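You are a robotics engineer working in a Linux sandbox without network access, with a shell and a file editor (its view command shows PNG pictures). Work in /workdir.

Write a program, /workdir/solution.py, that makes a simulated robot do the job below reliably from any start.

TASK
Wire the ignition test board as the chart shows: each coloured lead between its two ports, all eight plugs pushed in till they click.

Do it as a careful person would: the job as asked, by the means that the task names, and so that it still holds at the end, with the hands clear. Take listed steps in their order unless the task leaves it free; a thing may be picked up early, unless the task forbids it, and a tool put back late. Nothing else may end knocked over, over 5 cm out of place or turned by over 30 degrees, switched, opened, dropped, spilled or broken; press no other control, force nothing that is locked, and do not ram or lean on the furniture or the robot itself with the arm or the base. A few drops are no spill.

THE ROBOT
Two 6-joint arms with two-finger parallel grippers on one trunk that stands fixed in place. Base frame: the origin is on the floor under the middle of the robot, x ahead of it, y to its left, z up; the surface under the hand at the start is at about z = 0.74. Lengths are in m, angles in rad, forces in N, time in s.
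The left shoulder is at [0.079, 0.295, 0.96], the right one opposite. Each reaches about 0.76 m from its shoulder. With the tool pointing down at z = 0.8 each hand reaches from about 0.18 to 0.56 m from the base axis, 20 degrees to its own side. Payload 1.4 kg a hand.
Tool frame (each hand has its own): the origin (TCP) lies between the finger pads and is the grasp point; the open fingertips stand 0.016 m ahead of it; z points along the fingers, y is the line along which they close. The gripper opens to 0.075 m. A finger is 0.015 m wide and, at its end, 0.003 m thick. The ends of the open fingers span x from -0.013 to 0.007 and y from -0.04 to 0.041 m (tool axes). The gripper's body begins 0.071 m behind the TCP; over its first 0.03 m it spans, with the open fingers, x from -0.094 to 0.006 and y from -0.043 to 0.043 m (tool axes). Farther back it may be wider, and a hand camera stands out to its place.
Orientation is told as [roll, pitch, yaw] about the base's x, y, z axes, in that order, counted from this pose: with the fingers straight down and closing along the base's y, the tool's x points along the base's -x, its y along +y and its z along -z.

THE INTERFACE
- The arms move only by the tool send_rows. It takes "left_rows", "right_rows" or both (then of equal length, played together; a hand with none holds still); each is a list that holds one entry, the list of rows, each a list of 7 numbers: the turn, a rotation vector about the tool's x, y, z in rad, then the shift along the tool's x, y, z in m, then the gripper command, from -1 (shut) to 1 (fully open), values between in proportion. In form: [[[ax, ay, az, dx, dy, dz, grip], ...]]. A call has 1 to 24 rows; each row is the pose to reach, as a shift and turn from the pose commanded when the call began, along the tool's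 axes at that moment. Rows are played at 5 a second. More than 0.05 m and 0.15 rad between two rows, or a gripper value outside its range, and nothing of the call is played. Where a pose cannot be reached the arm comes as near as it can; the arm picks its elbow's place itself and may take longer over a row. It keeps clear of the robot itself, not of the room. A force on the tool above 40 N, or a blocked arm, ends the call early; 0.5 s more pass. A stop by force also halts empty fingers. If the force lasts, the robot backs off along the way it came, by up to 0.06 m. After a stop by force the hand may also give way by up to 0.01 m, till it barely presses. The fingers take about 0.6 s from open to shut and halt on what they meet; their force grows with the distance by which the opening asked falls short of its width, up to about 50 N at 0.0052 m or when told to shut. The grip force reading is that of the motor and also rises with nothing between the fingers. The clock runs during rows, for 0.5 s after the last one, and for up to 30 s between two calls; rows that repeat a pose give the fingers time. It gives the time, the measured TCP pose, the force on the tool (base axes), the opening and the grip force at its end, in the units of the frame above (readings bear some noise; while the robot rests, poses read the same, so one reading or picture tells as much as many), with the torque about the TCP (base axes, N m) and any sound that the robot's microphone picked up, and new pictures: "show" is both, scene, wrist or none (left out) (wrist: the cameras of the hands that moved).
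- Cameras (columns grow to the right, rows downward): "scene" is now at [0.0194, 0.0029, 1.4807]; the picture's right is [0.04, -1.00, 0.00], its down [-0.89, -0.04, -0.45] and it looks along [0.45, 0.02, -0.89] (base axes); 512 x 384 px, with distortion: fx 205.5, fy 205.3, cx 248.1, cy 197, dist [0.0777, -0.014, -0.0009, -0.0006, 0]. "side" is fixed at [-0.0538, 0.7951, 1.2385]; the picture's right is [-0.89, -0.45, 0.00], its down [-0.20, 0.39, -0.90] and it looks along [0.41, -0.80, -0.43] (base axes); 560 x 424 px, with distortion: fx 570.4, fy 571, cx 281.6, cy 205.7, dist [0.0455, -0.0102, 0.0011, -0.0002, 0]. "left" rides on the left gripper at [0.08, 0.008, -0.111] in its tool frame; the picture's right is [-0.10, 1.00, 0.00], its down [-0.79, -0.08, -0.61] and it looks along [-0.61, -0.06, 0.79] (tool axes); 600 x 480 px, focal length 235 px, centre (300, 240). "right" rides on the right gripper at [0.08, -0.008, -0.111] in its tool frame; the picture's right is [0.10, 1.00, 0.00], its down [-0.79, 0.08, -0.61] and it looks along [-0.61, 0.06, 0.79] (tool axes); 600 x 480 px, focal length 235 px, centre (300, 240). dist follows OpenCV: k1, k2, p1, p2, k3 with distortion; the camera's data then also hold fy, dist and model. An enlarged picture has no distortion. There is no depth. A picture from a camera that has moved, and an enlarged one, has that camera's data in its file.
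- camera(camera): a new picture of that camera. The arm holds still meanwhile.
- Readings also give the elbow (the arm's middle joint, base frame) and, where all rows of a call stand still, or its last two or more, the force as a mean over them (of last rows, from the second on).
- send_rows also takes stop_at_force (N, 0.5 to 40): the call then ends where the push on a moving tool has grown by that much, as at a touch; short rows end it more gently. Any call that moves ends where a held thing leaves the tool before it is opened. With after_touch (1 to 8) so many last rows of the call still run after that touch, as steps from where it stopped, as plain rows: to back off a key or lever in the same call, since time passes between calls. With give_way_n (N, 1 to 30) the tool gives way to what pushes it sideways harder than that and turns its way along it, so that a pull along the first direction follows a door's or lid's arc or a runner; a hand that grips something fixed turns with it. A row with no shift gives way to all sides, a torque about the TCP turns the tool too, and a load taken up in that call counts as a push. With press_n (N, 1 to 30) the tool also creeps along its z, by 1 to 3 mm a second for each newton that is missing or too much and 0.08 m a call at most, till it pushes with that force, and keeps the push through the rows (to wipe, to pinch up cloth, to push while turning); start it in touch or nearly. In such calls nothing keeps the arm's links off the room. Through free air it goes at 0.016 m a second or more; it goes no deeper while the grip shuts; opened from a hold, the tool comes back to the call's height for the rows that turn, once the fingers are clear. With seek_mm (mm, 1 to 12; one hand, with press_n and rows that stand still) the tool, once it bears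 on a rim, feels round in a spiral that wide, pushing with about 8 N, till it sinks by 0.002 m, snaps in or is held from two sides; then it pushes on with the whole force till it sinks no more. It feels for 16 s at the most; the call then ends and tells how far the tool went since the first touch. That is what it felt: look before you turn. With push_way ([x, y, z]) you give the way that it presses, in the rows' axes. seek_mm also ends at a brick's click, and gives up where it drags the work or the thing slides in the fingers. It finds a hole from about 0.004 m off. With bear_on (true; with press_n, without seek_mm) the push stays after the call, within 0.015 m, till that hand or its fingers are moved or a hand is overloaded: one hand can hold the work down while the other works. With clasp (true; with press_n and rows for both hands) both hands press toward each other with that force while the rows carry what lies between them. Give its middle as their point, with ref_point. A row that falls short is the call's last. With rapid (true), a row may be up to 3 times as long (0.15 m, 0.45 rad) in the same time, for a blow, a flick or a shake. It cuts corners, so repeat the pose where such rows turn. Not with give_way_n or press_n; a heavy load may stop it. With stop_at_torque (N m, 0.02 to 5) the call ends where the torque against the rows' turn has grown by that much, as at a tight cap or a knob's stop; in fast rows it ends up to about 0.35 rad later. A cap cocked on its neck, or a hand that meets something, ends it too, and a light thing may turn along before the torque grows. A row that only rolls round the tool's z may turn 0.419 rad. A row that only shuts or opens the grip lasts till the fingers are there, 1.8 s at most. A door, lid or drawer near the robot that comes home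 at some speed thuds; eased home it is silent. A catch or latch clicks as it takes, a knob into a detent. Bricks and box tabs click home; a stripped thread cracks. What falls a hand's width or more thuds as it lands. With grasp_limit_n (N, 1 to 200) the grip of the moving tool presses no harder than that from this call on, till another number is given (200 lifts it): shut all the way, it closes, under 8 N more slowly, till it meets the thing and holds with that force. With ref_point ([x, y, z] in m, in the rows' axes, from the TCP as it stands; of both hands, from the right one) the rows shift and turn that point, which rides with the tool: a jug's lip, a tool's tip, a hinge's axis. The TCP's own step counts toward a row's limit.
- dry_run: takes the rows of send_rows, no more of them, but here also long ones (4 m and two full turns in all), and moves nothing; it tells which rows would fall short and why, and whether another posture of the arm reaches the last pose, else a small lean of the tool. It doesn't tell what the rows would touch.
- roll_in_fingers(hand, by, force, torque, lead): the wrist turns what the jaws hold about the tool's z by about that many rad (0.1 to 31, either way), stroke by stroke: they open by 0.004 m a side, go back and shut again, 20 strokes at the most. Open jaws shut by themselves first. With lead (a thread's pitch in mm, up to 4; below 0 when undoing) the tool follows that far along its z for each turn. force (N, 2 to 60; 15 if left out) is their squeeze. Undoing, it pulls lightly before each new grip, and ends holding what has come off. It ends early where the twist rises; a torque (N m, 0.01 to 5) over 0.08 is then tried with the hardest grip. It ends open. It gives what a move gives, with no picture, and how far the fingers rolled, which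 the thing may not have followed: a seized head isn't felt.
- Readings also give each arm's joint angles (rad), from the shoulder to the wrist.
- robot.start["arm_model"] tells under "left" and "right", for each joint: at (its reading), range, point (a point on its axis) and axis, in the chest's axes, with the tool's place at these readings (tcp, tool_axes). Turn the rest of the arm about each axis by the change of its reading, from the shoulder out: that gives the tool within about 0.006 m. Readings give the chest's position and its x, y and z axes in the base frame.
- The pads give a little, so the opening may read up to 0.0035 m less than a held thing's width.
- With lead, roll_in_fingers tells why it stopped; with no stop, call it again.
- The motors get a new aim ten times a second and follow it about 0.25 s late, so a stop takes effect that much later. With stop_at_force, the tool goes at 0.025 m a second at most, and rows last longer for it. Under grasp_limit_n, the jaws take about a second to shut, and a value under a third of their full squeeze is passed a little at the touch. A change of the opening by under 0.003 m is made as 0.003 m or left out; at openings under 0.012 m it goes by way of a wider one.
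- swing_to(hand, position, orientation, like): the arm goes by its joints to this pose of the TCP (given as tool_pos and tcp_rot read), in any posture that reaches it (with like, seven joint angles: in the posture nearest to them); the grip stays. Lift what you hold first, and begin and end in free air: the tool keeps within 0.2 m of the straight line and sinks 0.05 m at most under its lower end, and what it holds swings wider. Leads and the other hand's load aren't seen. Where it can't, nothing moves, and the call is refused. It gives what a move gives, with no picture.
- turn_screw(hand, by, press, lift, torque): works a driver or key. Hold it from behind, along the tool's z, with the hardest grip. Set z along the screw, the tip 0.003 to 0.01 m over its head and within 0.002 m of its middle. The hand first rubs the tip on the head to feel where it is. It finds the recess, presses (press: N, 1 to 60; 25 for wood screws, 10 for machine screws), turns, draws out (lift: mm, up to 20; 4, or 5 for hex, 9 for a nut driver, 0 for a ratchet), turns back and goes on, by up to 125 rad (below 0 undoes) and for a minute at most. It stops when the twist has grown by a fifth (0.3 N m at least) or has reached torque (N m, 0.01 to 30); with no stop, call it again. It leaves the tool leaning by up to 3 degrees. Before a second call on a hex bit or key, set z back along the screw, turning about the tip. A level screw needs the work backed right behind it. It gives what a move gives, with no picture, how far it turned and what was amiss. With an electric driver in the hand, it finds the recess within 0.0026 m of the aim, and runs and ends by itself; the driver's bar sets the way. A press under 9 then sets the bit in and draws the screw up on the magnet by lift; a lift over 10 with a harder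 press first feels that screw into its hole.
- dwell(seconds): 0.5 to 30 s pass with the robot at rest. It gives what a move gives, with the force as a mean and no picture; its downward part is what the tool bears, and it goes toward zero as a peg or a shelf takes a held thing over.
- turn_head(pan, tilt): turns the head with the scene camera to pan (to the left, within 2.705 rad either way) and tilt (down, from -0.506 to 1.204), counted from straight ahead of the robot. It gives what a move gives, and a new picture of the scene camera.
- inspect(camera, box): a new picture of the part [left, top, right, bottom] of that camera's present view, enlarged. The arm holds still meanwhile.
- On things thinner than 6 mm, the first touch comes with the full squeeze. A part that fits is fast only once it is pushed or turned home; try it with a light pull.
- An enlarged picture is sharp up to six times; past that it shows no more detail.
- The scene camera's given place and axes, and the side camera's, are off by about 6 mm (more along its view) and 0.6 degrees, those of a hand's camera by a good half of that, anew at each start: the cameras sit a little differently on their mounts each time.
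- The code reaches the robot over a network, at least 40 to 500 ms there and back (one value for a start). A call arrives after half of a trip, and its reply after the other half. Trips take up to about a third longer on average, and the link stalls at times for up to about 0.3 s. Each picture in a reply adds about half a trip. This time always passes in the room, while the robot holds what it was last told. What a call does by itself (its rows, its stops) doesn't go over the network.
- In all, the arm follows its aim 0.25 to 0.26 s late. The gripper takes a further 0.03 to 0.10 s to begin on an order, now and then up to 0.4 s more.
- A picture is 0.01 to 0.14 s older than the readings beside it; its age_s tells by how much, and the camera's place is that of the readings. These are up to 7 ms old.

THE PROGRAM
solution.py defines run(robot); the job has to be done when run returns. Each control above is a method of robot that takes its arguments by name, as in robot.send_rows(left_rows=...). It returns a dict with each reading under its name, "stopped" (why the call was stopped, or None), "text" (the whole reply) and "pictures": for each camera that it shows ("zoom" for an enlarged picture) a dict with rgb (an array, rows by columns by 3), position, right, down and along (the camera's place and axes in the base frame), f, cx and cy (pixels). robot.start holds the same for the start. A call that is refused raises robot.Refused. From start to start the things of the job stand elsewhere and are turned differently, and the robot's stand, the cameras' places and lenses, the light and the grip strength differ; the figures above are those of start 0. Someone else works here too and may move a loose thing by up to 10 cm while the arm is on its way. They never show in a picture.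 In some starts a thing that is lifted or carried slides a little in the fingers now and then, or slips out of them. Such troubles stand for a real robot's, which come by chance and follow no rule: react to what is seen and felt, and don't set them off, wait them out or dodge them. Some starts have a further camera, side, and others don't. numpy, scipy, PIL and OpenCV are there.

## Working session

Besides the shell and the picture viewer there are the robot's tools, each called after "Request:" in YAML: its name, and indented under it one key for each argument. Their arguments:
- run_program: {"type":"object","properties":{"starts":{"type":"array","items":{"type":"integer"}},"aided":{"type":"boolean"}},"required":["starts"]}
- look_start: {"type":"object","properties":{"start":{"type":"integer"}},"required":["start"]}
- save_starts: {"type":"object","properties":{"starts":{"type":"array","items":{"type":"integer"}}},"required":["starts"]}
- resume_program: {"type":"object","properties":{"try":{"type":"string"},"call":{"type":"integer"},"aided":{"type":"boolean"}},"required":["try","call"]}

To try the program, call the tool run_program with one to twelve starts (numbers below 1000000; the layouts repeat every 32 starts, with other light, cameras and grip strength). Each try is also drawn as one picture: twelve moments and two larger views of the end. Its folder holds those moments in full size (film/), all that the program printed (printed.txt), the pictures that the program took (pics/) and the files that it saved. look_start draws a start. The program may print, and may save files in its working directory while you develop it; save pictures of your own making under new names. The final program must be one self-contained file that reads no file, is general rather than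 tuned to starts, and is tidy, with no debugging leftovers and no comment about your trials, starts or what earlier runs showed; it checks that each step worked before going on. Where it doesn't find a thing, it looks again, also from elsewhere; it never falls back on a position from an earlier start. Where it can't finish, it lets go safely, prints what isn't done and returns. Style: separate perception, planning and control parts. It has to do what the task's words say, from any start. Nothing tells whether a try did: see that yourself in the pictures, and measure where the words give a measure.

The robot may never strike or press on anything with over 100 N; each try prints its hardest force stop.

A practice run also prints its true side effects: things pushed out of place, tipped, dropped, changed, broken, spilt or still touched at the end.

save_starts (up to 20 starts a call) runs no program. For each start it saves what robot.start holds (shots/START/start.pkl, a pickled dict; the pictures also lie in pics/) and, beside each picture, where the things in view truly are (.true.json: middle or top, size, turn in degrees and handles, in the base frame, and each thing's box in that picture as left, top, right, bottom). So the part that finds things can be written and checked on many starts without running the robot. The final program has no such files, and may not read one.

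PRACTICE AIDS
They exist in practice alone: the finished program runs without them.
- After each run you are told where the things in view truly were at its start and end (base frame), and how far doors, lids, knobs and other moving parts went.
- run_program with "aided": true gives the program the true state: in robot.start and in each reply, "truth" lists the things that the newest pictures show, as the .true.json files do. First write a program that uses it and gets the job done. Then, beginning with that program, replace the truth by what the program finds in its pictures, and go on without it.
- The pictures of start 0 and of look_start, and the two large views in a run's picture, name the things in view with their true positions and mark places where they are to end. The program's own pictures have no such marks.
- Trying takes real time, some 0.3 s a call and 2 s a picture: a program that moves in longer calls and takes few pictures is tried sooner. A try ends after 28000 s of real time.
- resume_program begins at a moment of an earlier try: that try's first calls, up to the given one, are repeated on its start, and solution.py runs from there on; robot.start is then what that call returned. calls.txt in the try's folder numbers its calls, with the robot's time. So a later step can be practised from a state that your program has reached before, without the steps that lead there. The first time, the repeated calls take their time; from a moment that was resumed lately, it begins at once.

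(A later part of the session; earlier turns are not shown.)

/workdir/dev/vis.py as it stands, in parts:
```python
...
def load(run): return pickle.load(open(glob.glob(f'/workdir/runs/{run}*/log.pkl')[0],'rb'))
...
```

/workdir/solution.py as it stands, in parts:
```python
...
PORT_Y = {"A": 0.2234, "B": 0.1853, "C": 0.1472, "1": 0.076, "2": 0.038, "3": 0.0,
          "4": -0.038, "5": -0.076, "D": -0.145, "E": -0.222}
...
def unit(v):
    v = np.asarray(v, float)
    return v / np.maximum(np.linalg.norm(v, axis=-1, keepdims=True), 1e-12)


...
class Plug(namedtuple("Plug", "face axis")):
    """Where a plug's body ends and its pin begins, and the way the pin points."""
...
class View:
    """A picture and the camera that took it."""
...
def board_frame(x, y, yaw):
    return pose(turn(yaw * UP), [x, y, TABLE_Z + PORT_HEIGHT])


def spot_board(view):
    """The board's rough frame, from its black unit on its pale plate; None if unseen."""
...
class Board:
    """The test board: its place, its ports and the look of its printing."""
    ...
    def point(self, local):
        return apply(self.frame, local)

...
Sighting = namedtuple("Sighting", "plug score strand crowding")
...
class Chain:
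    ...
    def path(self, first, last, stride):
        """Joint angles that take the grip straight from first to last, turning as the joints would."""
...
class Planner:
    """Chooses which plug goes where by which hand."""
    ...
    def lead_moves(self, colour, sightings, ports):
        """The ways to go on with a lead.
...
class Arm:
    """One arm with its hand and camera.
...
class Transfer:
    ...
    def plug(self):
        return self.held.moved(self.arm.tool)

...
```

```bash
            return any("snap" in sound or "click" in sound for sound in arm.heard)

        for force in (5, 9, 13, 16, 20, 24, 29):
            arm.press(rest(0.003), -force * UP, self.held.face, 0.02 if force < 14 else 0.048)
            if clicked() or not 0.008 < arm.width:
                break
        arm.press(rest(0.0), np.zeros(3), self.held.face, 0.04)
        if not arm.locate(self.board, False):
            return clicked()
        if hole[2] - self.plug.tip[2] < PIN_LENGTH - 0.002:
            self.check_hold()
        return clicked() and hole[2] - self.plug.tip[2] > PIN_LENGTH - 0.003

    def seat(self):
        hole = self.board.ports[self.move.port]
        self.carry(hole)
        for _ in range(2):
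            self.enter(hole)
            if self.push_home(hole):
                self.board.seated.add(self.move.port)
                self.held = None
                self.arm.grip(PICK_OPENING)
                self.arm.withdraw([-0.085 * self.arm.tool[:3, 2]])
                return
            self.arm.withdraw([0.035 * UP], 0.01)
            self.locate()
            self.check_hold()
        raise Setback("the plug did not click")

    # ---- Laying it down --------------------------------------------------------------

    def lay_down(self):
        arm, move = self.arm, self.move
        anchor = move.plug.middle - 0.28 * unit(move.plug.axis * [1, 1, 0]) if self.anchor is None else self.anchor
        span = np.clip(np.linalg.norm((move.plug.middle - anchor)[:2]), 0.2, 0.38)
        goal = self.planner.resting_place(move, self.held, anchor, span, self.ports)
        if self.side is not None:
            arm.withdraw([0.035 * UP, 0.06 * self.side], 0.015)
        arm.travel([shifted(goal, 0.06 * UP), shifted(goal, 0.02 * UP)], 0.03)
        arm.locate(self.board, True)
        arm.nudge_to(goal, NO_RUN_UP)
        self.held = None

    def clear_off(self):
        """Put down what the hand still holds, and park it."""
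        arm = self.arm
        for _ in range(3):
            try:
                if self.held is not None and arm.width > 0.002:
                    self.lay_down()
                if arm.opening < PICK_OPENING:
                    arm.grip(PICK_OPENING + 0.004)
                    arm.withdraw([-0.04 * arm.tool[:3, 2]])
                return park(arm)
            except Setback as trouble:
                print("While clearing off:", trouble)

    def carry_out(self):
        try:
            self.pick()
            if self.move.port and self.fit_to_seat():
                self.seat()
        finally:
            self.clear_off()


class Job:
    """The wiring, from the first look to the last."""

    def __init__(self, robot):
        self.robot = robot
        self.arms = {hand: Arm(robot, hand) for hand in ("left", "right")}
        self.board = self.scene = self.planner = None
        self.wires = {}

    def open_ports(self, colour):
        return [port for port, wire in self.wires.items() if wire == colour and port not in self.board.seated]

    def scene_zoom(self, frame, xs, ys, zs):
        corners = apply(frame, [[x, y, z] for x in xs for y in ys for z in zs])
        return View(self.robot.inspect(camera="scene", box=self.scene.box(corners))["pictures"]["zoom"])

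    def find_board(self):
        for pan, tilt in ((0, 1.05), (0.25, 0.95), (-0.25, 0.95), (0, 0.8)):
            self.scene = View(self.robot.turn_head(pan=pan, tilt=tilt)["pictures"]["scene"])
            frame = spot_board(self.scene)
            if frame is None:
                continue
            try:
                self.wires = self.wires or read_chart(self.scene_zoom(frame, (0.2, 0.33), (-0.21, 0.21), (0.05, 0.2)))
                halves = [self.scene_zoom(frame, (-0.05, 0.05), ys, (0,)) for ys in ((-0.03, 0.27), (-0.27, 0.03))]
                return Board(halves, frame)
            except Setback as trouble:
                print("Looking again:", trouble)
        raise Setback("the board and its chart were not found")

    def prepare(self):
        for arm in self.arms.values():
            for height in (0.05, 0.12, 0.0, 0.18):
                park(arm, height)
                if arm.learn_mount():
                    break
        self.board = self.find_board()
        self.planner = Planner({hand: arm.chain for hand, arm in self.arms.items()}, self.board)

    def head_views(self, xs):
        return [self.scene_zoom(self.board.frame, xs, ys, (-PORT_HEIGHT,)).moved(self.board.scene_error)
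                for ys in ((-0.04, 0.33), (-0.33, 0.04))]

    def loose_plugs(self, views, colour, xs):
        board, count = self.board, len(self.open_ports(colour))
        plan = board.point(grid(np.arange(*xs, PLAN_STEP), np.arange(-0.35, 0.35, PLAN_STEP), 0.007 - PORT_HEIGHT))

        def is_loose(plug):
            sight = unit(plug.middle - views[0].eye)
            return all(np.linalg.norm(np.cross(board.ports[port] + 0.012 * UP - plug.middle, sight)) > 0.018
                       for port in board.seated)

        return [s for s in find_plugs(views, board, colour, plan, count == 2) if is_loose(s.plug)][:count]

    def survey(self):
        """Check the seated plugs, and find the loose ones of each unfinished lead."""
        views = self.head_views((-0.25, 0.05))
        for port in sorted(self.board.seated):
            hole = self.board.ports[port]
            if not stands_in(clearest(views, hole), self.wires[port], hole):
                print("Port %s has lost its plug." % port)
        loose = {colour: self.loose_plugs(views, colour, (-0.27, 0.04)) for colour in COLOURS if self.open_ports(colour)}
        missing = [colour for colour, sightings in loose.items() if not sightings]
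        if missing:
            views = self.head_views((-0.06, 0.24))
            loose.update({colour: self.loose_plugs(views, colour, (-0.04, 0.24)) for colour in missing})
        return loose

    def choose(self, loose):
        moves = [move for colour, sightings in loose.items()
                 for move in self.planner.lead_moves(colour, sightings, self.open_ports(colour))]
        if not moves:
            raise Setback("no loose plug was seen within reach")
        return min(moves, key=lambda move: move.cost)

    def other_end(self, move, loose):
        """Where the other end of the moved lead is, if that is known."""
        ends = [self.board.ports[port] for port in self.board.seated if self.wires[port] == move.colour]
        ends += [s.plug.middle for s in loose[move.colour] if s.plug is not move.plug]
        return ends[0] if ends else None

    def wire(self):
        setbacks = 0
        while setbacks < MOST_SETBACKS:
            loose, move = self.survey(), None
            if not loose:
                return
            try:
                move = self.choose(loose)
                Transfer(self.arms[move.hand], self.planner, move, self.open_ports(move.colour),
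                         self.other_end(move, loose)).carry_out()
            except Setback as trouble:
                print("Setback:", trouble)
            if move is None or move.port not in self.board.seated:
                setbacks += 1
                self.planner.failures += [move] if move else []


def run(robot):
    job = Job(robot)
    try:
        job.prepare()
    except Setback as trouble:
        print("Nothing is wired:", trouble)
        return
    job.wire()
    undone = [port for colour in COLOURS for port in job.open_ports(colour)]
    if undone:
        print("Not done:", ", ".join("%s plug in port %s" % (job.wires[port], port) for port in undone))
    else:
        print("All eight plugs have clicked into their ports.")
EOF
python3 - <<'EOF'
import sys; sys.path.insert(0,'/workdir/dev')
from ed import *
between('dev/harness.py','def _choose(','_si=Setback','''def _choose(r,job,loose):
    ST.update(move=r,tr=None); T('CHOOSE t=%.0f'%ST.get('t',0),r.hand,r.colour,r.port,round(r.cost,2),_pl(r.plug),_truth(r.colour,r.plug.at(-.006)),_gr(r.grasp,r.plug),'crowd',[round(float(s.crowding),1) for v in loose.values() for s in v])
def _gr(g,p): return 'lean%.0f roll%.0f c%.1f'%(np.degrees(g.held.lean),np.degrees(np.arctan2(np.cross(UP,g.side)@p.axis,UP@g.side)),g.cost)
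_wrap(Job,'choose',_choose)
_wrap(Transfer,'__init__',lambda r,s,*a:ST.update(tr=s))
_wrap(Transfer,'replan',lambda r,s,p:T(' replan',_gr(s.move.grasp,p)))
_wrap(Planner,'resting_place',lambda r,*a:T('REST',_n(JOB.board.local(r[:3,3])),_n(r[:3,0],1,2)))
_wrap(_G,'match_edges',lambda r,*a,**k:ST.update(share=max(r[1],ST.get('share',0))))
_wrap(_G,'stands_in',lambda r,v,c,h:T(' stands',c,r,round(ST.pop('share',0),2)) if c=='white' or not r else None)
def _mp(r,view,colour,guess,*a):
    sh=ST.pop('share',0); ST.setdefault('fits',[]).append((len(PX.log)-1,view,r or guess,False)) if VERBOSE else None
    if r is None: return T('plug None',round(sh,2))
    tr=ST['tr']; h=tr.move.grasp.held; m=apply(inverse(tr.arm.tool),r.grip)-h.grip
    T(' plug',_pl(r),f'sh{sh:.2f}',_truth(colour,r.at(-.006)),'miss',_n([m@h.axis,m[1],m@h.camera_side]))
_wrap(_G,'measure_plug',_mp)
def _mh(r,view,*a):
    ST.pop('share',0); arm=ST['tr'].arm; h=r[0]
    ST.setdefault('fits',[]).append((len(PX.log)-1,view,h,True)) if VERBOSE else None
    T(' held out%.1f deep%.1f y%.1f lean%.1f yaw%.1f'%((h.face-TOE)@h.axis*1e3,(h.face-HEEL)@h.camera_side*1e3,h.grip[1]*1e3,np.degrees(h.lean),57.3*h.axis[1]),f'sh{r[1]:.2f} w{arm.width*1e3:.1f}',_truth(ST['move'].colour,h.moved(arm.tool).at(-.006)))
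_wrap(_G,'measure_held',_mh)
def _loc(r,arm,board,rough):
    s=''; tr=ST.get('tr')
    if tr and tr.held is not None and tr.side is not None:
        p=tr.plug; o=p.tip-board.ports[tr.move.port]; sd=tr.side
        s=f"tip{_n([o@sd,o@np.cross(UP,sd),o[2]])} tilt{_n(p.axis[:2],57.3)}"
    if rough or not r: s+=f" err{_n(arm.tool[:3,3]-arm.chain.tool_at(arm.angles)[:3,3])}{_n(turn_vector(arm.error[:3,:3]),57.3)}"
    T(' loc' if r else ' NOLOC',s)
_wrap(Arm,'locate',_loc)
_wrap(Arm,'press',lambda r,arm,rest,force,*a:T(' press %.0f'%-force[2],PX.last[arm.hand+'_ft_force'],_n(arm.tool[:3,3]-rest[:3,3])))
_wrap(Arm,'_play',lambda r,*a:ST.update(t=PX.last['t']))
_wrap(Arm,'grip',lambda r,arm,o:T(' grip',o,arm.width))
_co=Transfer.clear_off
def _clear(self):
    import sys
    if isinstance(sys.exc_info()[1],Ended): return
    return _co(self)
Transfer.clear_off=_clear
''')
EOF
dev/build.sh dev; cat > dev/plan_all.py <<'EOF'
import sys,time,pickle,json,glob; sys.path.insert(0,'/workdir')
import solution as S, numpy as np
for n in map(int,sys.argv[1:]):
    st=pickle.load(open(f'/workdir/shots/{n}/start.pkl','rb'))
    class R: start=st
    arms={h:S.Arm(R,h) for h in ('left','right')}
    tr=[x for f in glob.glob(f'/workdir/shots/{n}/pics/*.true.json') for x in (lambda j: j if isinstance(j,list) else j.get('things',j))(json.load(open(f)))]
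    if n==0: print(tr[1], {t['name'] for t in tr})
    break
EOF
python3 dev/plan_all.py 0; ls dev | tr '\n' ' '
```

```text
{'name': 'red bullet plug', 'centre': [0.245, 0.229, 0.746], 'size': [0.012, 0.012, 0.04], 'yaw': 7.0, 'tilt': 90, 'foot_top_z': [0.74, 0.752], 'box': [265, 315, 280, 337]} {'thrust washer', 'white bullet plug', 'green lead', 'yellow bullet plug', 'red lead', 'case dowel', 'white lead', 'shift drum', 'green bullet plug', 'red bullet plug', 'countershaft', 'yellow lead'}
base.py build.sh cams005.pkl e1.py e10.py e2.py e3.py e4.py e5.py e6.py e7.py e8.py e9.py ed.py exp1.py fits.py harness.py kin.py lib0.py lib1.py model.py out.png pics.py plan_all.py plug0.py reg0.py sh2.py sheet.py src_v1 t1.py t10.py t11.py t16.py t17.py t2.py t3.py t4.py t5.py t6.py t7.py t8.py t9.py u1.py u2.py u3.py vis.py 
```

```bash
cd /workdir && cat > dev/plan_all.py <<'EOF'
import sys,time,pickle,json,glob; sys.path.insert(0,'/workdir')
import solution as S, numpy as np
W=dict(red='A2',white='C1',yellow='4E',green='5D')
for n in map(int,sys.argv[1:]):
    st=pickle.load(open(f'/workdir/shots/{n}/start.pkl','rb'))
    class R: start=st
    arms={h:S.Arm(R,h) for h in ('left','right')}
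    tr=[x for f in glob.glob(f'/workdir/shots/{n}/pics/*.true.json') for x in (lambda j: j if isinstance(j,list) else j.get('things',j))(json.load(open(f)))]
    d=[t['centre'] for t in tr if t['name']=='case dowel']; d=min(d,key=lambda c:c[1])
    fr=S.spot_board(S.View(st['pictures']['scene']))
    o=np.array([d[0]+.0935,d[1]-.335])
    if fr is not None and np.linalg.norm(fr[:2,3]-o)>.03: o=np.round((fr[:2,3]-[.4335,.065])/.05)*.05+[.4335,.065]
    B=S.Board.__new__(S.Board); B.frame=S.board_frame(*o,0); B.top=.78; B.seated=set(); B.ports={k:B.point([0,y,0]) for k,y in S.PORT_Y.items()}
    t0=time.time(); P=S.Planner({h:a.chain for h,a in arms.items()},B); s=f'{n} {o.round(2)}'
    for c,ports in W.items():
        ps=sorted({tuple(t['centre']) for t in tr if t['name']==c+' bullet plug'},key=lambda p:p[1])
        if len(ps)!=2: s+=f' | {c} {len(ps)}'; continue
        ps=np.array(ps); ax=S.unit(ps[1]-ps[0])
        sg=[S.Sighting(S.Plug(p+k*ax*.006,k*ax),1,0,0) for p,k in zip(ps,(-1,1))]
        m=min(P.lead_moves(c,sg,ports),key=lambda m:m.cost)
        s+=f' | {c[0]} {m.hand[0]} {"RL"[int(m.plug.axis[1]>0)]}>{m.port} {m.cost-20*abs(S.PORT_Y[ports[0]]-S.PORT_Y[ports[1]]):.1f} {np.degrees(m.grasp.held.lean):.0f}/{np.degrees(np.arccos(m.grasp.side[2])):.0f}'
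    print(s,f'{time.time()-t0:.0f}s', ''.join(p for p in 'AC1245DE' if P.stands['left',p] and P.stands['left',p].cost<2),''.join(p for p in 'AC1245DE' if P.stands['right',p] and P.stands['right',p].cost<2))
EOF
(python3 dev/plan_all.py $(seq 0 15) > /tmp/a.txt 2>&1 &  python3 dev/plan_all.py $(seq 16 31) > /tmp/b.txt 2>&1; wait); cat /tmp/a.txt /tmp/b.txt
```

```text
0 [0.43 0.06] | r l L>A 0.1 33/0 | w l L>C 0.1 33/0 | y r R>E 0.1 33/0 | g r R>D 0.6 29/0 2s AC1245DE AC1245DE
1 [0.53 0.01] | r l L>A 0.0 33/0 | w l L>C 0.1 33/0 | y r R>E 0.0 33/0 | g r R>D 2.2 25/12 2s AC1245DE C1245DE
2 [0.53 0.06] | r l L>A 0.0 33/0 | w l L>C 0.0 33/0 | y r R>E 1.1 25/0 | g r R>D 0.2 33/0 2s AC1245DE C1245DE
3 [0.43 0.01] | r l L>A 0.0 33/0 | w l L>C 0.1 33/0 | y r R>E 0.1 33/0 | g r R>D 0.9 29/6 2s AC1245DE AC1245DE
4 [0.78 0.12] | r l L>None 12.0 33/0 | w r R>None 12.0 33/0 | y r R>None 12.0 33/0 | g r R>None 12.0 33/0 3s  
5 [0.48 0.06] | r l L>A 0.0 33/0 | w l L>C 0.0 33/0 | y r R>E 0.1 33/0 | g r R>D 2.3 25/12 2s AC1245DE C1245DE
6 [ 0.48 -0.04] | r l L>A 0.1 33/0 | w l L>C 0.7 29/0 | y r R>E 0.0 33/0 | g r R>D 0.1 33/0 2s AC1245DE AC1245DE
7 [0.48 0.06] | r l L>A 0.0 33/0 | w l L>C 0.0 33/0 | y r R>E 0.1 33/0 | g r R>D 0.9 29/6 2s AC1245DE C1245DE
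8 [0.43 0.06] | r l L>A 0.1 33/0 | w l L>C 0.1 33/0 | y r R>E 0.1 33/0 | g r R>D 0.2 33/0 2s AC1245DE AC1245DE
9 [ 0.53 -0.04] | r l L>A 0.1 33/0 | w l L>C 0.1 33/0 | y r R>E 0.0 33/0 | g r R>D 0.4 29/0 2s AC1245D AC1245DE
10 [0.48 0.01] | r l L>A 0.0 33/0 | w l L>C 0.1 33/0 | y r R>E 0.0 33/0 | g r R>D 0.4 29/0 2s AC1245DE AC1245DE
11 [ 0.68 -0.04] | r l L>A 0.0 33/0 | w l L>C 0.1 33/0 | y r R>E 0.0 33/0 | g r R>D 0.2 33/0 3s AC12 1245DE
12 [ 0.78 -0.18] | r r R>None 12.8 29/6 | w r R>None 12.4 33/6 | y r R>None 12.0 33/0 | g r R>None 12.9 29/6 3s  
13 [0.53 0.01] | r l L>A 0.0 33/0 | w l L>C 0.1 33/0 | y r R>E 0.0 33/0 | g r R>D 0.9 29/6 2s AC1245DE C1245DE
14 [0.53 0.01] | r l L>A 0.0 33/0 | w l L>C 0.5 29/0 | y r R>E 0.0 33/0 | g r R>D 0.9 29/6 2s AC1245DE C1245DE
15 [ 0.48 -0.04] | r l L>A 0.1 33/0 | w l L>C 0.2 33/0 | y r R>E 0.0 33/0 | g r R>D 0.1 33/0 2s AC1245DE AC1245DE
16 [ 0.78 -0.18] | r r R>None 12.0 33/0 | w r R>None 12.5 29/0 | y r R>None 12.3 29/0 | g r R>None 12.3 29/0 3s  
17 [ 0.48 -0.04] | r l L>A 0.1 33/0 | w l L>C 0.2 33/0 | y r R>E 0.0 33/0 | g r R>D 0.4 29/0 2s AC1245DE AC1245DE
18 [0.48 0.01] | r l L>A 0.0 33/0 | w l L>C 0.1 33/0 | y r R>E 0.0 33/0 | g r R>D 1.5 25/6 2s AC1245DE AC1245DE
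19 [0.53 0.01] | r l L>A 0.0 33/0 | w l L>C 0.3 33/0 | y r R>E 0.0 33/0 | g r R>D 0.3 33/0 2s AC1245DE C1245DE
20 [0.53 0.06] | r l L>A 0.0 33/0 | w l L>C 0.0 33/0 | y r R>E 1.4 25/6 | g r R>D 0.2 33/0 2s AC1245DE C1245DE
21 [0.43 0.06] | r l L>A 0.1 33/0 | w l L>C 0.1 33/0 | y r R>E 0.1 33/0 | g r R>D 1.0 29/6 2s AC1245DE AC1245DE
22 [0.48 0.01] | r l L>A 0.0 33/0 | w l L>C 0.1 33/0 | y r R>E 0.0 33/0 | g r R>D 0.9 29/6 2s AC1245DE AC1245DE
23 [0.53 0.12] | r l L>A 0.0 33/0 | w l L>C 0.0 33/0 | y l R>4 1.3 33/0 | g r R>D 2.3 25/12 2s AC1245DE 1245DE
24 [0.53 0.01] | r l L>A 0.0 33/0 | w l L>C 0.1 33/0 | y r R>E 0.0 33/0 | g r R>D 0.1 33/0 2s AC1245DE C1245DE
25 [ 0.53 -0.09] | r l L>A 0.1 33/0 | w r R>1 0.2 33/0 | y r R>E 0.0 33/0 | g r R>D 0.8 29/6 3s AC1245 AC1245DE
26 [0.53 0.06] | r l L>A 0.0 33/0 | w l L>C 0.0 33/0 | y r R>E 0.4 29/0 | g r R>D 1.0 29/6 2s AC1245DE C1245DE
27 [0.53 0.06] | r l L>A 0.0 33/0 | w l L>C 0.0 33/0 | y r R>E 0.8 33/6 | g r R>D 1.7 29/6 2s AC1245DE C1245DE
28 [ 0.68 -0.04] | r l L>A 0.0 33/0 | w l L>C 0.1 33/0 | y r R>E 0.0 33/0 | g r R>D 0.4 29/0 2s AC12 1245DE
29 [0.53 0.06] | r l L>A 0.0 33/0 | w l L>C 0.0 33/0 | y r R>E 0.1 33/0 | g r R>D 0.9 29/6 2s AC1245DE C1245DE
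30 [0.53 0.06] | r l L>A 0.0 33/0 | w l L>C 0.5 33/0 | y r R>E 0.3 33/0 | g r R>D 1.8 29/12 2s AC1245DE C1245DE
31 [0.48 0.06] | r l L>A 0.0 33/0 | w l L>C 0.0 33/0 | y r R>E 0.4 29/0 | g r R>D 0.9 29/6 2s AC1245DE C1245DE
```

```bash
cd /workdir && cat > dev/sum.sh <<'EOF'
#!/bin/bash
# sum.sh RUN : short summary of traces
for d in /workdir/runs/$1*; do [ -f $d/trace.txt ] || continue; echo "== $(basename $d)"; 
grep -E "CHOOSE" $d/trace.txt | awk '{printf "%s:%s-%s-%s ",$1,substr($4,1,1),substr($5,1,1),$6} END{print ""}'
grep -E "SETBACK|NOLOC|None 0|fingers None|TXT|Error|REST|stands.*False" $d/trace.txt | grep -v "heard: snap" | cut -c1-${2:-130}; done
EOF
chmod +x dev/sum.sh
```

```text
(no output)
```

Request:
run_program:
  starts: [0,1,4,7]
  aided: true

```text
start 0: the program ran to its end; ended at 488 s after 277 calls; force stops 4, the hardest at 48 N; side effects: none; picture: runs/023_start0/film.png
truly, at the start (base frame, m): red lead middle [0.265, 0.031, 0.742]; red bullet plug middle [0.245, 0.229, 0.746], turned 7.0 degrees; red bullet plug middle [0.285, -0.167, 0.746], turned -174.0 degrees; white lead middle [0.289, 0.057, 0.743]; white bullet plug middle [0.285, 0.215, 0.746], turned 178.0 degrees; white bullet plug middle [0.311, -0.1, 0.746], turned 13.0 degrees; yellow lead middle [0.316, 0.042, 0.742]; yellow bullet plug middle [0.312, 0.241, 0.746], turned 155.0 degrees; yellow bullet plug middle [0.321, -0.156, 0.746], turned 179.0 degrees; green lead middle [0.344, 0.08, 0.742]; green bullet plug middle [0.347, 0.239, 0.746], turned 0.0 degrees; green bullet plug middle [0.341, -0.079, 0.746], turned 13.0 degrees; countershaft middle [0.45, 0.395, 0.795], turned 90.0 degrees; case dowel middle [0.34, 0.4, 0.754], turned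 90.0 degrees; thrust washer middle [0.282, 0.4, 0.748], turned 90.0 degrees; shift drum middle [0.4, 0.445, 0.791], turned 90.0 degrees
truly, at the end (base frame, m): red lead middle [0.403, 0.166, 0.801]; red bullet plug middle [0.433, 0.288, 0.786], turned -177.0 degrees; red bullet plug middle [0.303, 0.02, 0.746], turned -42.0 degrees; white lead middle [0.443, 0.168, 0.872]; white bullet plug middle [0.433, 0.212, 0.786], turned -158.0 degrees; white bullet plug middle [0.433, 0.141, 0.786], turned -77.0 degrees; yellow lead middle [0.324, 0.045, 0.742]; yellow bullet plug middle [0.312, 0.244, 0.746], turned 6.0 degrees; yellow bullet plug middle [0.321, -0.154, 0.746], turned 178.0 degrees; green lead middle [0.344, 0.08, 0.742]; green bullet plug middle [0.347, 0.239, 0.746], turned 1.0 degrees; green bullet plug middle [0.341, -0.079, 0.746], turned 2.0 degrees; shift drum middle [0.4, 0.445, 0.791], turned 90.0 degrees; countershaft middle [0.45, 0.395, 0.795], turned 90.0 degrees; case dowel middle [0.34, 0.45, 0.754], turned 90.0 degrees; main shaft middle [0.5, 0.445, 0.803], turned 90.0 degrees
Setback: lost sight of the red plug
Setback: the right hand does not hold a plug
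Setback: lost sight of the red plug
While clearing off: there is no smooth way for the arm
While clearing off: there is no smooth way for the arm
While clearing off: there is no smooth way for the arm
Setback: lost sight of the red plug
Setback: lost sight of the red plug
Setback: there is no smooth way for the arm
Setback: the red plug was not under the hand
Port 1 has lost its plug.
Setback: the right arm was stopped on its way
Port 1 has lost its plug.
Setback: the left arm was stopped on its way
Setback: there is no smooth way for the arm
Setback: the left arm was stopped on its way
Setback: there is no smooth way for the arm
Setback: the left arm was stopped on its way
Setback: there is no smooth way for the arm
Setback: the left arm was stopped on its way
Setback: there is no smooth way for the arm
Not done: red plug in port 2, yellow plug in port 4, yellow plug in port E, green plug in port 5, green plug in port D

start 1: the program ran to its end; ended at 682 s after 494 calls; force stops 1, the hardest at 40 N; side effects: ig yellow lead is still touched; picture: runs/023_start1/film.png
truly, at the start (base frame, m): red lead middle [0.332, 0.042, 0.742]; red bullet plug middle [0.334, 0.241, 0.746], turned 8.0 degrees; red bullet plug middle [0.33, -0.157, 0.746], turned 179.0 degrees; white lead middle [0.383, -0.002, 0.742]; white bullet plug middle [0.374, 0.157, 0.746], turned -178.0 degrees; white bullet plug middle [0.393, -0.161, 0.746], turned 11.0 degrees; yellow lead middle [0.411, -0.03, 0.742]; yellow bullet plug middle [0.407, 0.169, 0.746], turned 179.0 degrees; yellow bullet plug middle [0.416, -0.229, 0.746], turned 162.0 degrees; green lead middle [0.457, 0.07, 0.742]; green bullet plug middle [0.461, 0.229, 0.746], turned 0.0 degrees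; green bullet plug middle [0.453, -0.089, 0.746], turned 10.0 degrees; thrust washer middle [0.382, 0.35, 0.748], turned 90.0 degrees; case dowel middle [0.44, 0.35, 0.754], turned 90.0 degrees; thrust washer middle [0.382, 0.4, 0.748], turned 90.0 degrees; case dowel middle [0.44, 0.4, 0.754], turned 90.0 degrees
truly, at the end (base frame, m): red lead middle [0.547, 0.14, 0.885]; red bullet plug middle [0.533, 0.238, 0.786], turned 179.0 degrees; red bullet plug middle [0.533, 0.053, 0.786], turned -72.0 degrees; white lead middle [0.543, 0.118, 0.872]; white bullet plug middle [0.533, 0.162, 0.786], turned -176.0 degrees; white bullet plug middle [0.533, 0.091, 0.786], turned -81.0 degrees; yellow lead middle [0.53, -0.116, 0.886]; yellow bullet plug middle [0.533, -0.023, 0.787], turned -119.0 degrees; yellow bullet plug middle [0.533, -0.207, 0.786], turned -3.0 degrees; green lead middle [0.54, -0.086, 0.805]; green bullet plug middle [0.533, -0.13, 0.786], turned 86.0 degrees; green bullet plug middle [0.481, -0.066, 0.747], turned -45.0 degrees; wiring chart middle [0.829, 0.015, 0.873], turned -90.0 degrees; blue work t-shirt middle [0.519, -0.407, 0.783], its own corners (two of the hem, then the upper outer ends) [[0.635, -0.441, 0.742], [0.565, -0.299, 0.742], [0.514, -0.329, 0.749], [0.543, -0.449, 0.741]], the middle of its top edge [0.451, -0.303, 0.745], 12% lying open; case dowel middle [0.44, 0.35, 0.754], turned 90.0 degrees; countershaft middle [0.55, 0.345, 0.795], turned 90.0 degrees
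Setback: the right arm was stopped on its way
Setback: the right hand's camera does not recognise the board
Setback: there is no smooth way for the arm
Setback: there is no smooth way for the arm
Setback: lost sight of the green plug
Setback: there is no smooth way for the arm
Setback: the right hand does not hold a plug
Setback: lost sight of the green plug
Setback: the right hand does not hold a plug
While clearing off: there is no smooth way for the arm
While clearing off: there is no smooth way for the arm
While clearing off: there is no smooth way for the arm
Setback: lost sight of the green plug
Port 1 has lost its plug.
Port 4 has lost its plug.
Port A has lost its plug.
Port C has lost its plug.
Setback: lost sight of the green plug
Port 1 has lost its plug.
Port 4 has lost its plug.
Port A has lost its plug.
Port C has lost its plug.
Setback: there is no smooth way for the arm
Port 1 has lost its plug.
Port 4 has lost its plug.
Port A has lost its plug.
Port C has lost its plug.
Setback: lost sight of the green plug
Port 1 has lost its plug.
Port 4 has lost its plug.
Port A has lost its plug.
Port C has lost its plug.
Setback: the left arm was stopped on its way
Not done: green plug in port 5

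start 4: the program ran to its end; ended at 654 s after 515 calls; force stops 0; side effects: none; picture: runs/023_start4/film.png
truly, at the start (base frame, m): red lead middle [0.332, -0.077, 0.742]; red bullet plug middle [0.335, 0.122, 0.746], turned 8.0 degrees; red bullet plug middle [0.329, -0.276, 0.746], turned 178.0 degrees; white lead middle [0.389, 0.016, 0.742]; white bullet plug middle [0.371, 0.174, 0.746], turned -175.0 degrees; white bullet plug middle [0.405, -0.142, 0.746], turned 180.0 degrees; yellow lead middle [0.424, -0.015, 0.742]; yellow bullet plug middle [0.445, 0.183, 0.746], turned 169.0 degrees; yellow bullet plug middle [0.401, -0.213, 0.746], turned 170.0 degrees; green lead middle [0.447, -0.048, 0.742]; green bullet plug middle [0.452, 0.111, 0.746], turned 0.0 degrees; green bullet plug middle [0.442, -0.207, 0.746], turned 13.0 degrees; thrust washer middle [0.382, 0.3, 0.748], turned 90.0 degrees; case dowel middle [0.44, 0.3, 0.754], turned 90.0 degrees; thrust washer middle [0.382, 0.35, 0.748], turned 90.0 degrees; countershaft middle [0.55, 0.295, 0.795], turned 90.0 degrees
truly, at the end (base frame, m): red lead middle [0.546, 0.088, 0.885]; red bullet plug middle [0.533, 0.188, 0.786], turned -177.0 degrees; red bullet plug middle [0.533, 0.003, 0.786], turned -79.0 degrees; white lead middle [0.543, 0.068, 0.873]; white bullet plug middle [0.533, 0.112, 0.786], turned -176.0 degrees; white bullet plug middle [0.533, 0.041, 0.786], turned -48.0 degrees; yellow lead middle [0.552, -0.157, 0.882]; yellow bullet plug middle [0.533, -0.073, 0.786], turned -130.0 degrees; yellow bullet plug middle [0.533, -0.257, 0.786], turned 5.0 degrees; green lead middle [0.545, -0.139, 0.874]; green bullet plug middle [0.533,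 -0.111, 0.786], turned -109.0 degrees; green bullet plug middle [0.533, -0.18, 0.786], turned 0.0 degrees; blue work t-shirt middle [0.518, -0.457, 0.783], its own corners (two of the hem, then the upper outer ends) [[0.635, -0.491, 0.742], [0.565, -0.35, 0.742], [0.514, -0.379, 0.749], [0.543, -0.499, 0.741]], the middle of its top edge [0.451, -0.353, 0.745], 12% lying open; shift drum middle [0.5, 0.345, 0.791], turned 90.0 degrees; purple marked gear middle [0.37, 0.56, 0.748], turned 90.0 degrees; thrust washer middle [0.382, 0.35, 0.748], turned 90.0 degrees
Setback: lost sight of the green plug
All eight plugs have clicked into their ports.

start 7: the program ran to its end; ended at 953 s after 586 calls; force stops 2, the hardest at 42 N; side effects: none; picture: runs/023_start7/film.png
truly, at the start (base frame, m): red lead middle [0.276, 0.105, 0.742]; red bullet plug middle [0.278, 0.304, 0.746], turned 174.0 degrees; red bullet plug middle [0.274, -0.094, 0.746], turned 178.0 degrees; white lead middle [0.309, 0.061, 0.743]; white bullet plug middle [0.288, 0.219, 0.746], turned -173.0 degrees; white bullet plug middle [0.335, -0.095, 0.746], turned 10.0 degrees; yellow lead middle [0.359, 0.081, 0.742]; yellow bullet plug middle [0.337, 0.279, 0.746], turned -175.0 degrees; yellow bullet plug middle [0.369, -0.117, 0.746], turned 106.0 degrees; green lead middle [0.408, 0.01, 0.742]; green bullet plug middle [0.411, 0.169, 0.746], turned 0.0 degrees; green bullet plug middle [0.405, -0.149, 0.746], turned 11.0 degrees; thrust washer middle [0.332, 0.4, 0.748], turned 90.0 degrees; case dowel middle [0.39, 0.4, 0.754], turned 90.0 degrees; countershaft middle [0.5, 0.395, 0.795], turned 90.0 degrees; shift drum middle [0.45, 0.445, 0.791], turned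 90.0 degrees
truly, at the end (base frame, m): red lead middle [0.496, 0.19, 0.885]; red bullet plug middle [0.483, 0.288, 0.786], turned -170.0 degrees; red bullet plug middle [0.483, 0.103, 0.786], turned -80.0 degrees; white lead middle [0.489, 0.195, 0.871]; white bullet plug middle [0.483, 0.141, 0.786], turned 14.0 degrees; yellow lead middle [0.48, -0.045, 0.813]; yellow bullet plug middle [0.483, -0.157, 0.786], turned 114.0 degrees; yellow bullet plug middle [0.483, 0.027, 0.786], turned -90.0 degrees; green lead middle [0.49, -0.043, 0.876]; green bullet plug middle [0.483, -0.011, 0.786], turned -179.0 degrees; green bullet plug middle [0.483, -0.08, 0.786], turned 11.0 degrees; shift drum middle [0.45, 0.445, 0.791], turned 90.0 degrees; blue work t-shirt middle [0.469, -0.357, 0.783], its own corners (two of the hem, then the upper outer ends) [[0.585, -0.391, 0.742], [0.515, -0.249, 0.742], [0.464, -0.279, 0.749], [0.493, -0.399, 0.741]], the middle of its top edge [0.401, -0.253, 0.745], 12% lying open; case dowel middle [0.39, 0.45, 0.754], turned 90.0 degrees; thrust washer middle [0.332, 0.45, 0.748], turned 90.0 degrees; countershaft middle [0.5, 0.395, 0.795], turned 90.0 degrees
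Setback: lost sight of the white plug
While clearing off: the right arm was stopped on its way
Setback: the right hand's camera does not recognise the board
Setback: the right hand's camera does not recognise the board
Setback: the right hand's camera does not recognise the board
Setback: the right arm was stopped on its way
All eight plugs have clicked into their ports.
```

```bash
cd /workdir; dev/sum.sh 023
```

```text
== 023_start0
10:l-w-C 47:l-w-1 96:l-r-A 131:l-r-2 145:r-r-2 160:l-r-2 174:r-r-2 191:l-r-2 206:r-r-2 217:l-r-2 223:r-r-2 227:l-r-2 234:r-r-2 240:l-r-2 247:r-r-2 253:l-r-2 260:r-r-2 266:l-r-2 273:r-r-2 
135 TXT ["left hand out of reach, approached as far as the arm can: row 5 (row 5: the arm would meet the robot's body; short by 0.
137 TXT ["left hand out of reach, approached as far as the arm can: row 1 (row 1: the arm would meet the robot's body; short by 0.
139 TXT ["left hand out of reach, approached as far as the arm can: row 1 (row 1: the arm would meet the robot's body; short by 0.
140 plug None 0.34
142 plug None 0.11
142 plug None 0.12
142 SETBACK lost sight of the red plug
155 SETBACK the right hand does not hold a plug
161 TXT ['left hand out of reach, approached as far as the arm can: row 13 (row 13: joint 4 at its end (1 is at the shoulder); sho
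171 plug None 0.25
171 plug None 0.11
171 SETBACK lost sight of the red plug
172 TXT ['left hand out of reach, approached as far as the arm can: row 5 (row 5: joint 4 at its end (1 is at the shoulder); short
175 TXT ['right hand out of reach, approached as far as the arm can: row 12 (row 12: the arm would meet the other arm; short by 0.
178 TXT ['right hand out of reach, approached as far as the arm can: row 1 (row 1: the arm would meet the other arm; short by 0.00
180 TXT ['right hand out of reach, approached as far as the arm can: row 1 (row 1: the arm would meet the other arm; short by 0.01
189 plug None 0.0
189 plug None 0.0
189 SETBACK lost sight of the red plug
189 SETBACK there is no smooth way for the arm
189 SETBACK there is no smooth way for the arm
189 SETBACK there is no smooth way for the arm
192 TXT ['left hand out of reach, approached as far as the arm can: row 3 (row 3: joint 4 at its end (1 is at the shoulder); short
200 plug None 0.4
202 plug None 0.16
202 plug None 0.17
202 SETBACK lost sight of the red plug
203 TXT ['left hand out of reach, approached as far as the arm can: row 5 (row 5: joint 4 at its end (1 is at the shoulder); short
207 TXT ['right hand out of reach, approached as far as the arm can: row 12 (row 12: joint 4 at its end (1 is at the shoulder); sh
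211 TXT ['right hand out of reach, approached as far as the arm can: row 15 (row 15: joint 3 at its end (1 is at the shoulder); sh
213 SETBACK there is no smooth way for the arm
214 TXT ['right hand out of reach, approached as far as the arm can: row 14 (row 14: the arm would meet the other arm; short by 0.
215 TXT ['right hand out of reach, approached as far as the arm can: row 1 (row 1: the arm would meet the other arm; short by 0.01
218 TXT ['left hand out of reach, approached as far as the arm can: row 1 (row 1: the arm would meet the other arm; short by 0.036
219  NOLOC  err[2.8 3.5 1.2][1.0 -0.8 -0.3]
219 SETBACK the red plug was not under the hand
220 TXT ['left hand out of reach, approached as far as the arm can: row 1 (row 1: joint 4 at its end (1 is at the shoulder); short
223  stands white False 0.11
224 TXT ["right hand out of reach, approached as far as the arm can: row 7 (row 7: the arm would meet the robot's body; short by 0
224 SETBACK the right arm was stopped on its way
227  stands white False 0.12
228 TXT ['left hand out of reach, approached as far as the arm can: row 1 (row 1: joint 4 at its end (1 is at the shoulder); short
231 TXT ['stopped in row 16 (left hand): the force on the tool passed its limit at 40 N (the readings are from after the stop); th
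231 SETBACK the left arm was stopped on its way
237 SETBACK there is no smooth way for the arm
244 TXT ['stopped in row 11 (left hand): the force on the tool passed its limit at 47 N (the readings are from after the stop); th
244 SETBACK the left arm was stopped on its way
250 SETBACK there is no smooth way for the arm
257 TXT ['stopped in row 11 (left hand): the force on the tool passed its limit at 48 N (the readings are from after the stop); th
257 SETBACK the left arm was stopped on its way
263 SETBACK there is no smooth way for the arm
270 TXT ['stopped in row 15 (left hand): the force on the tool passed its limit at 46 N (the readings are from after the stop); th
270 SETBACK the left arm was stopped on its way
276 SETBACK there is no smooth way for the arm
== 023_start1
16:l-w-C 51:l-w-None 79:l-w-1 112:r-g-D 132:l-r-A 166:l-r-2 205:r-y-E 242:l-y-4 268:r-y-4 306:r-g-D 352:l-g-D 385:l-g-5 388:l-g-5 391:r-g-5 399:l-g-5 402:r-g-5 421:l-g-5 433:r-g-5 448:l-g-5 463:r-g-5 472:r-g-5 479:r-g-5 488:l-g-5 
  2 fingers None
  4 fingers None
  6 fingers None
 71 REST [-101.3 -29.5 -11.0] [-0.48 -0.83 0.27]
104 TXT ['stopped in row 3 (left hand): the arm was blocked; the commanded pose is now the measured one']
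127 TXT ['stopped in row 3 (right hand): the held thing left the tool; the commanded pose is now the measured one']
127 SETBACK the right arm was stopped on its way
157 TXT ['stopped in row 2 (left hand): the arm was blocked; the commanded pose is now the measured one']
158 TXT ['stopped in row 4 (left hand): the arm was blocked; the commanded pose is now the measured one']
197 TXT ['stopped in row 3 (left hand): the arm was blocked; the commanded pose is now the measured one']
233 TXT ['stopped in row 2 (right hand): the arm was blocked; the commanded pose is now the measured one']
234 TXT ['stopped in row 4 (right hand): the arm was blocked; the commanded pose is now the measured one']
260 REST [-102.1 56.1 -8.3] [-0.33 0.92 -0.21]
296 TXT ['stopped in row 3 (right hand): the arm was blocked; the commanded pose is now the measured one']
297 TXT ['stopped in row 7 (right hand): the arm was blocked; the commanded pose is now the measured one']
298 TXT ['stopped in row 4 (right hand): the arm was blocked; the commanded pose is now the measured one']
307 TXT ['right hand out of reach, approached as far as the arm can: row 19 (row 19: joint 4 at its end (1 is at the shoulder); sh
338  NOLOC tip[1.8 7.4 116.4] tilt[1.1 0.8] err[-23.7 3.1 0.1][-0.7 -0.3 -1.4]
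340  NOLOC tip[7.7 16.8 208.7] tilt[1.5 1.2] err[-24.4 4.4 0.3][-0.7 -0.3 -1.4]
342  NOLOC tip[12.9 26.0 299.9] tilt[2.1 1.8] err[-25.1 5.7 0.4][-0.7 -0.3 -1.4]
343 SETBACK the right hand's camera does not recognise the board
343 REST [-162.9 -77.4 -8.9] [-0.31 -0.84 0.44]
344 TXT ["right hand out of reach, approached as far as the arm can: row 5 (row 5: the arm can't take that pose from this posture;
345 TXT ['right hand out of reach, approached as far as the arm can: row 13 (row 13: joint 4 at its end (1 is at the shoulder); sh
376 TXT ['stopped in row 3 (left hand): the arm was blocked; the commanded pose is now the measured one']
377 TXT ['stopped in row 8 (left hand): the arm was blocked; the commanded pose is now the measured one']
385 SETBACK there is no smooth way for the arm
388 SETBACK there is no smooth way for the arm
396 plug None 0.0
396 plug None 0.0
396 SETBACK lost sight of the green plug
399 SETBACK there is no smooth way for the arm
416 SETBACK the right hand does not hold a plug
426 plug None 0.31
428 plug None 0.18
430 plug None 0.07
430 plug None 0.08
430 SETBACK lost sight of the green plug
443 SETBACK the right hand does not hold a plug
453 plug None 0.25
459 plug None 0.29
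461 plug None 0.11
461 plug None 0.24
461 SETBACK lost sight of the green plug
461 SETBACK there is no smooth way for the arm
461 SETBACK there is no smooth way for the arm
461 SETBACK there is no smooth way for the arm
463  stands white False 0.12
463  stands yellow False 0
463  stands red False 0
463  stands white False 0.04
465  NOLOC  err[-20.4 3.9 -0.8][-0.6 -0.2 -1.7]
467 TXT ['right hand out of reach, approached as far as the arm can: row 16 (row 16: the arm would meet the other arm; short by 0.
468 TXT ['the left forearm leant on something, up to 9 N']
469 plug None 0.03
469 plug None 0.03
469 SETBACK lost sight of the green plug
470 TXT ["right hand out of reach, approached as far as the arm can: row 4 (row 4: the arm can't take that pose from this posture;
472  stands white False 0.25
472  stands yellow False 0
472  stands red False 0
472  stands white False 0.0
473 TXT ['right hand out of reach, approached as far as the arm can: row 3 (row 3: joint 4 at its end (1 is at the shoulder); shor
475  NOLOC  err[-17.3 9.1 8.4][-1.4 -1.6 0.2]
476 plug None 0.22
476 SETBACK there is no smooth way for the arm
477 TXT ["right hand out of reach, approached as far as the arm can: row 1 (row 1: the arm can't take that pose from this posture;
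479  stands white False 0.26
479  stands yellow False 0
479  stands red False 0
479  stands white False 0.0
480 TXT ['right hand out of reach, approached as far as the arm can: row 5 (row 5: the arm would meet the other arm; short by 0.00
481  NOLOC  err[-18.1 9.3 4.6][-1.4 -1.6 0.2]
482 plug None 0.2
483 TXT ['right hand out of reach, approached as far as the arm can: row 1 (row 1: the arm would meet the other arm; short by 0.00
485 plug None 0.2
485 plug None 0.16
485 SETBACK lost sight of the green plug
486 TXT ["right hand out of reach, approached as far as the arm can: row 5 (row 5: the arm can't take that pose from this posture;
488  stands white False 0.25
488  stands yellow False 0
488  stands red False 0
488  stands white False 0.0
489 TXT ["left hand out of reach, approached as far as the arm can: row 1 (row 1: the arm can't take that pose from this posture; 
490 TXT ["left hand out of reach, approached as far as the arm can: row 1 (row 1: the arm can't take that pose from this posture; 
491  NOLOC  err[-12.2 6.2 0.8][1.2 -2.1 0.6]
492 plug None 0.21
493 TXT ['stopped in row 4 (left hand): the force on the tool passed its limit at 40 N (the readings are from after the stop); the
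493 SETBACK the left arm was stopped on its way
494 TXT ['left hand out of reach, approached as far as the arm can: row 1 (row 1: the arm would meet the other arm; short by 0.031
== 023_start4
12:r-g-D 47:r-g-5 59:l-g-5 89:r-g-5 132:l-w-C 173:r-w-1 212:r-y-E 249:l-y-4 273:r-y-4 293:l-y-4 321:r-y-None 345:r-y-None 369:l-y-None 391:r-y-4 430:l-r-A 472:l-r-2 
  2 fingers None
 52 plug None 0.37
 55 plug None 0.37
 55 plug None 0.25
 55 SETBACK lost sight of the green plug
 64 plug None 0.28
 81 REST [-105.9 37.4 -12.4] [-0.49 0.85 -0.21]
204 TXT ['stopped in row 3 (right hand): the arm was blocked; the commanded pose is now the measured one']
241 TXT ['stopped in row 2 (right hand): the arm was blocked; the commanded pose is now the measured one']
244  NOLOC tip[-1.4 -1.5 -14.4] tilt[-0.9 0.9] err[3.1 -2.6 -4.8][2.8 1.2 -0.5]
265 REST [-101.0 53.7 -11.2] [-0.33 0.92 -0.21]
285 REST [-148.5 33.9 -11.2] [-0.49 0.85 -0.21]
313 REST [-125.7 -5.5 -11.7] [-0.45 0.78 -0.43]
337 REST [-130.6 3.0 -7.9] [-0.50 0.87 -0.04]
361 REST [-145.8 -49.0 -8.6] [-0.64 0.77 -0.04]
383 REST [-183.9 -68.4 -12.1] [-0.69 0.58 -0.43]
392 TXT ["right hand out of reach, approached as far as the arm can: row 14 (row 14: the arm would meet the robot's body; short by
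422 TXT ['stopped in row 3 (right hand): the arm was blocked; the commanded pose is now the measured one']
425  NOLOC tip[-1.3 0.3 -14.5] tilt[-0.5 -0.5] err[5.5 -7.4 -7.8][1.9 1.7 0.2]
464 TXT ['stopped in row 2 (left hand): the arm was blocked; the commanded pose is now the measured one']
505 TXT ['stopped in row 3 (left hand): the arm was blocked; the commanded pose is now the measured one']
506 TXT ['stopped in row 4 (left hand): the arm was blocked; the commanded pose is now the measured one']
507 TXT ['stopped in row 5 (left hand): the arm was blocked; the commanded pose is now the measured one']
== 023_start7
10:r-g-D 48:l-g-5 93:r-w-1 146:l-w-C 162:l-w-C 206:l-r-A 242:l-r-2 285:r-y-E 333:l-y-None 355:r-y-E 413:r-y-E 448:r-y-E 483:r-y-4 544:r-y-4 
 12  NOLOC  err[0.0 0.0 0.0][0.0 0.0 0.0]
 40 TXT ['stopped in row 1 (right hand): the arm was blocked; the commanded pose is now the measured one']
 53 plug None 0.4
136 TXT ['stopped in row 3 (right hand): the arm was blocked; the commanded pose is now the measured one']
137 TXT ['stopped in row 4 (right hand): the arm was blocked; the commanded pose is now the measured one']
138 TXT ['stopped in row 4 (right hand): the arm was blocked; the commanded pose is now the measured one']
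151 plug None 0.21
159 plug None 0.23
159 plug None 0.34
159 SETBACK lost sight of the white plug
234 TXT ['stopped in row 2 (left hand): the arm was blocked; the commanded pose is now the measured one']
277 TXT ['stopped in row 2 (left hand): the arm was blocked; the commanded pose is now the measured one']
286 TXT ['right hand out of reach, approached as far as the arm can: row 20 (row 20: joint 4 at its end (1 is at the shoulder); sh
318  NOLOC tip[7.7 10.6 119.1] tilt[-0.9 0.8] err[7.9 -2.5 -8.2][-4.3 2.4 2.2]
320  NOLOC tip[13.6 22.2 216.6] tilt[-1.4 1.4] err[12.6 4.6 -6.7][-4.3 2.4 2.2]
322  NOLOC tip[19.2 34.5 318.8] tilt[-1.7 2.2] err[17.5 11.9 -5.1][-4.3 2.4 2.2]
323 SETBACK the right hand's camera does not recognise the board
323 REST [-146.7 -153.3 -12.9] [-0.00 -0.86 0.50]
324 TXT ['right hand out of reach, approached as far as the arm can: row 4 (row 4: joint 4 at its end (1 is at the shoulder); shor
329 TXT ['right hand out of reach, approached as far as the arm can: row 3 (row 3: joint 4 at its end (1 is at the shoulder); shor
329 SETBACK the right arm was stopped on its way
347 REST [-166.4 -7.9 -14.0] [-0.50 0.87 0.04]
382  NOLOC tip[1.5 7.5 -1.6] tilt[1.6 0.7] err[-2.1 -5.9 -13.6][-3.8 3.1 2.4]
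384  NOLOC tip[5.0 11.5 1.3] tilt[1.5 1.4] err[-1.8 -5.8 -13.1][-3.8 3.1 2.4]
392  NOLOC tip[-0.1 -1.0 6.1] tilt[-0.4 -0.2] err[-2.4 -7.0 -14.0][-3.9 3.3 1.6]
398  NOLOC tip[1.9 1.3 3.6] tilt[-1.2 0.5] err[-2.9 -5.9 -13.5][-3.9 3.2 2.1]
400  NOLOC tip[5.4 3.8 8.4] tilt[-1.3 1.3] err[-2.5 -5.7 -13.1][-3.9 3.2 2.1]
402  NOLOC tip[8.2 5.8 13.2] tilt[-1.4 2.2] err[-2.2 -5.5 -12.7][-3.9 3.2 2.1]
403 SETBACK the right hand's camera does not recognise the board
403 REST [-97.6 -219.7 -9.4] [0.15 -0.85 0.50]
415  NOLOC  err[8.3 -11.0 1.4][-2.2 3.7 1.0]
434  NOLOC tip[1.4 5.6 1.1] tilt[-0.3 -0.7] err[-2.3 -6.5 -15.3][-4.2 3.2 2.1]
436  NOLOC tip[4.0 8.8 5.7] tilt[-0.5 0.3] err[-1.9 -6.2 -14.9][-4.2 3.2 2.1]
438  NOLOC tip[6.5 11.5 10.3] tilt[-0.5 1.1] err[-1.5 -6.0 -14.5][-4.2 3.2 2.1]
439 SETBACK the right hand's camera does not recognise the board
439 REST [-92.9 -221.5 -11.3] [-0.00 -0.93 0.38]
450  NOLOC  err[8.3 -11.0 1.3][-2.2 3.7 1.0]
478  NOLOC tip[0.9 0.5 -14.1] tilt[-1.2 -0.1] err[-2.4 -7.9 -13.5][-3.8 3.2 2.4]
515 TXT ['stopped in row 1 (right hand): the arm was blocked; the commanded pose is now the measured one']
516 TXT ['stopped in row 5 (right hand): the arm was blocked; the commanded pose is now the measured one']
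517 TXT ['stopped in row 6 (right hand): the arm was blocked; the commanded pose is now the measured one']
518 TXT ['stopped in row 7 (right hand): the arm was blocked; the commanded pose is now the measured one']
535 TXT ['stopped in row 2 (right hand): the force on the tool passed its limit at 42 N (the readings are from after the stop); th
535 SETBACK the right arm was stopped on its way
535 REST [-130.3 -67.4 -8.9] [-0.62 0.74 0.27]
578 TXT ['stopped in row 3 (right hand): the arm was blocked; the commanded pose is now the measured one']
```

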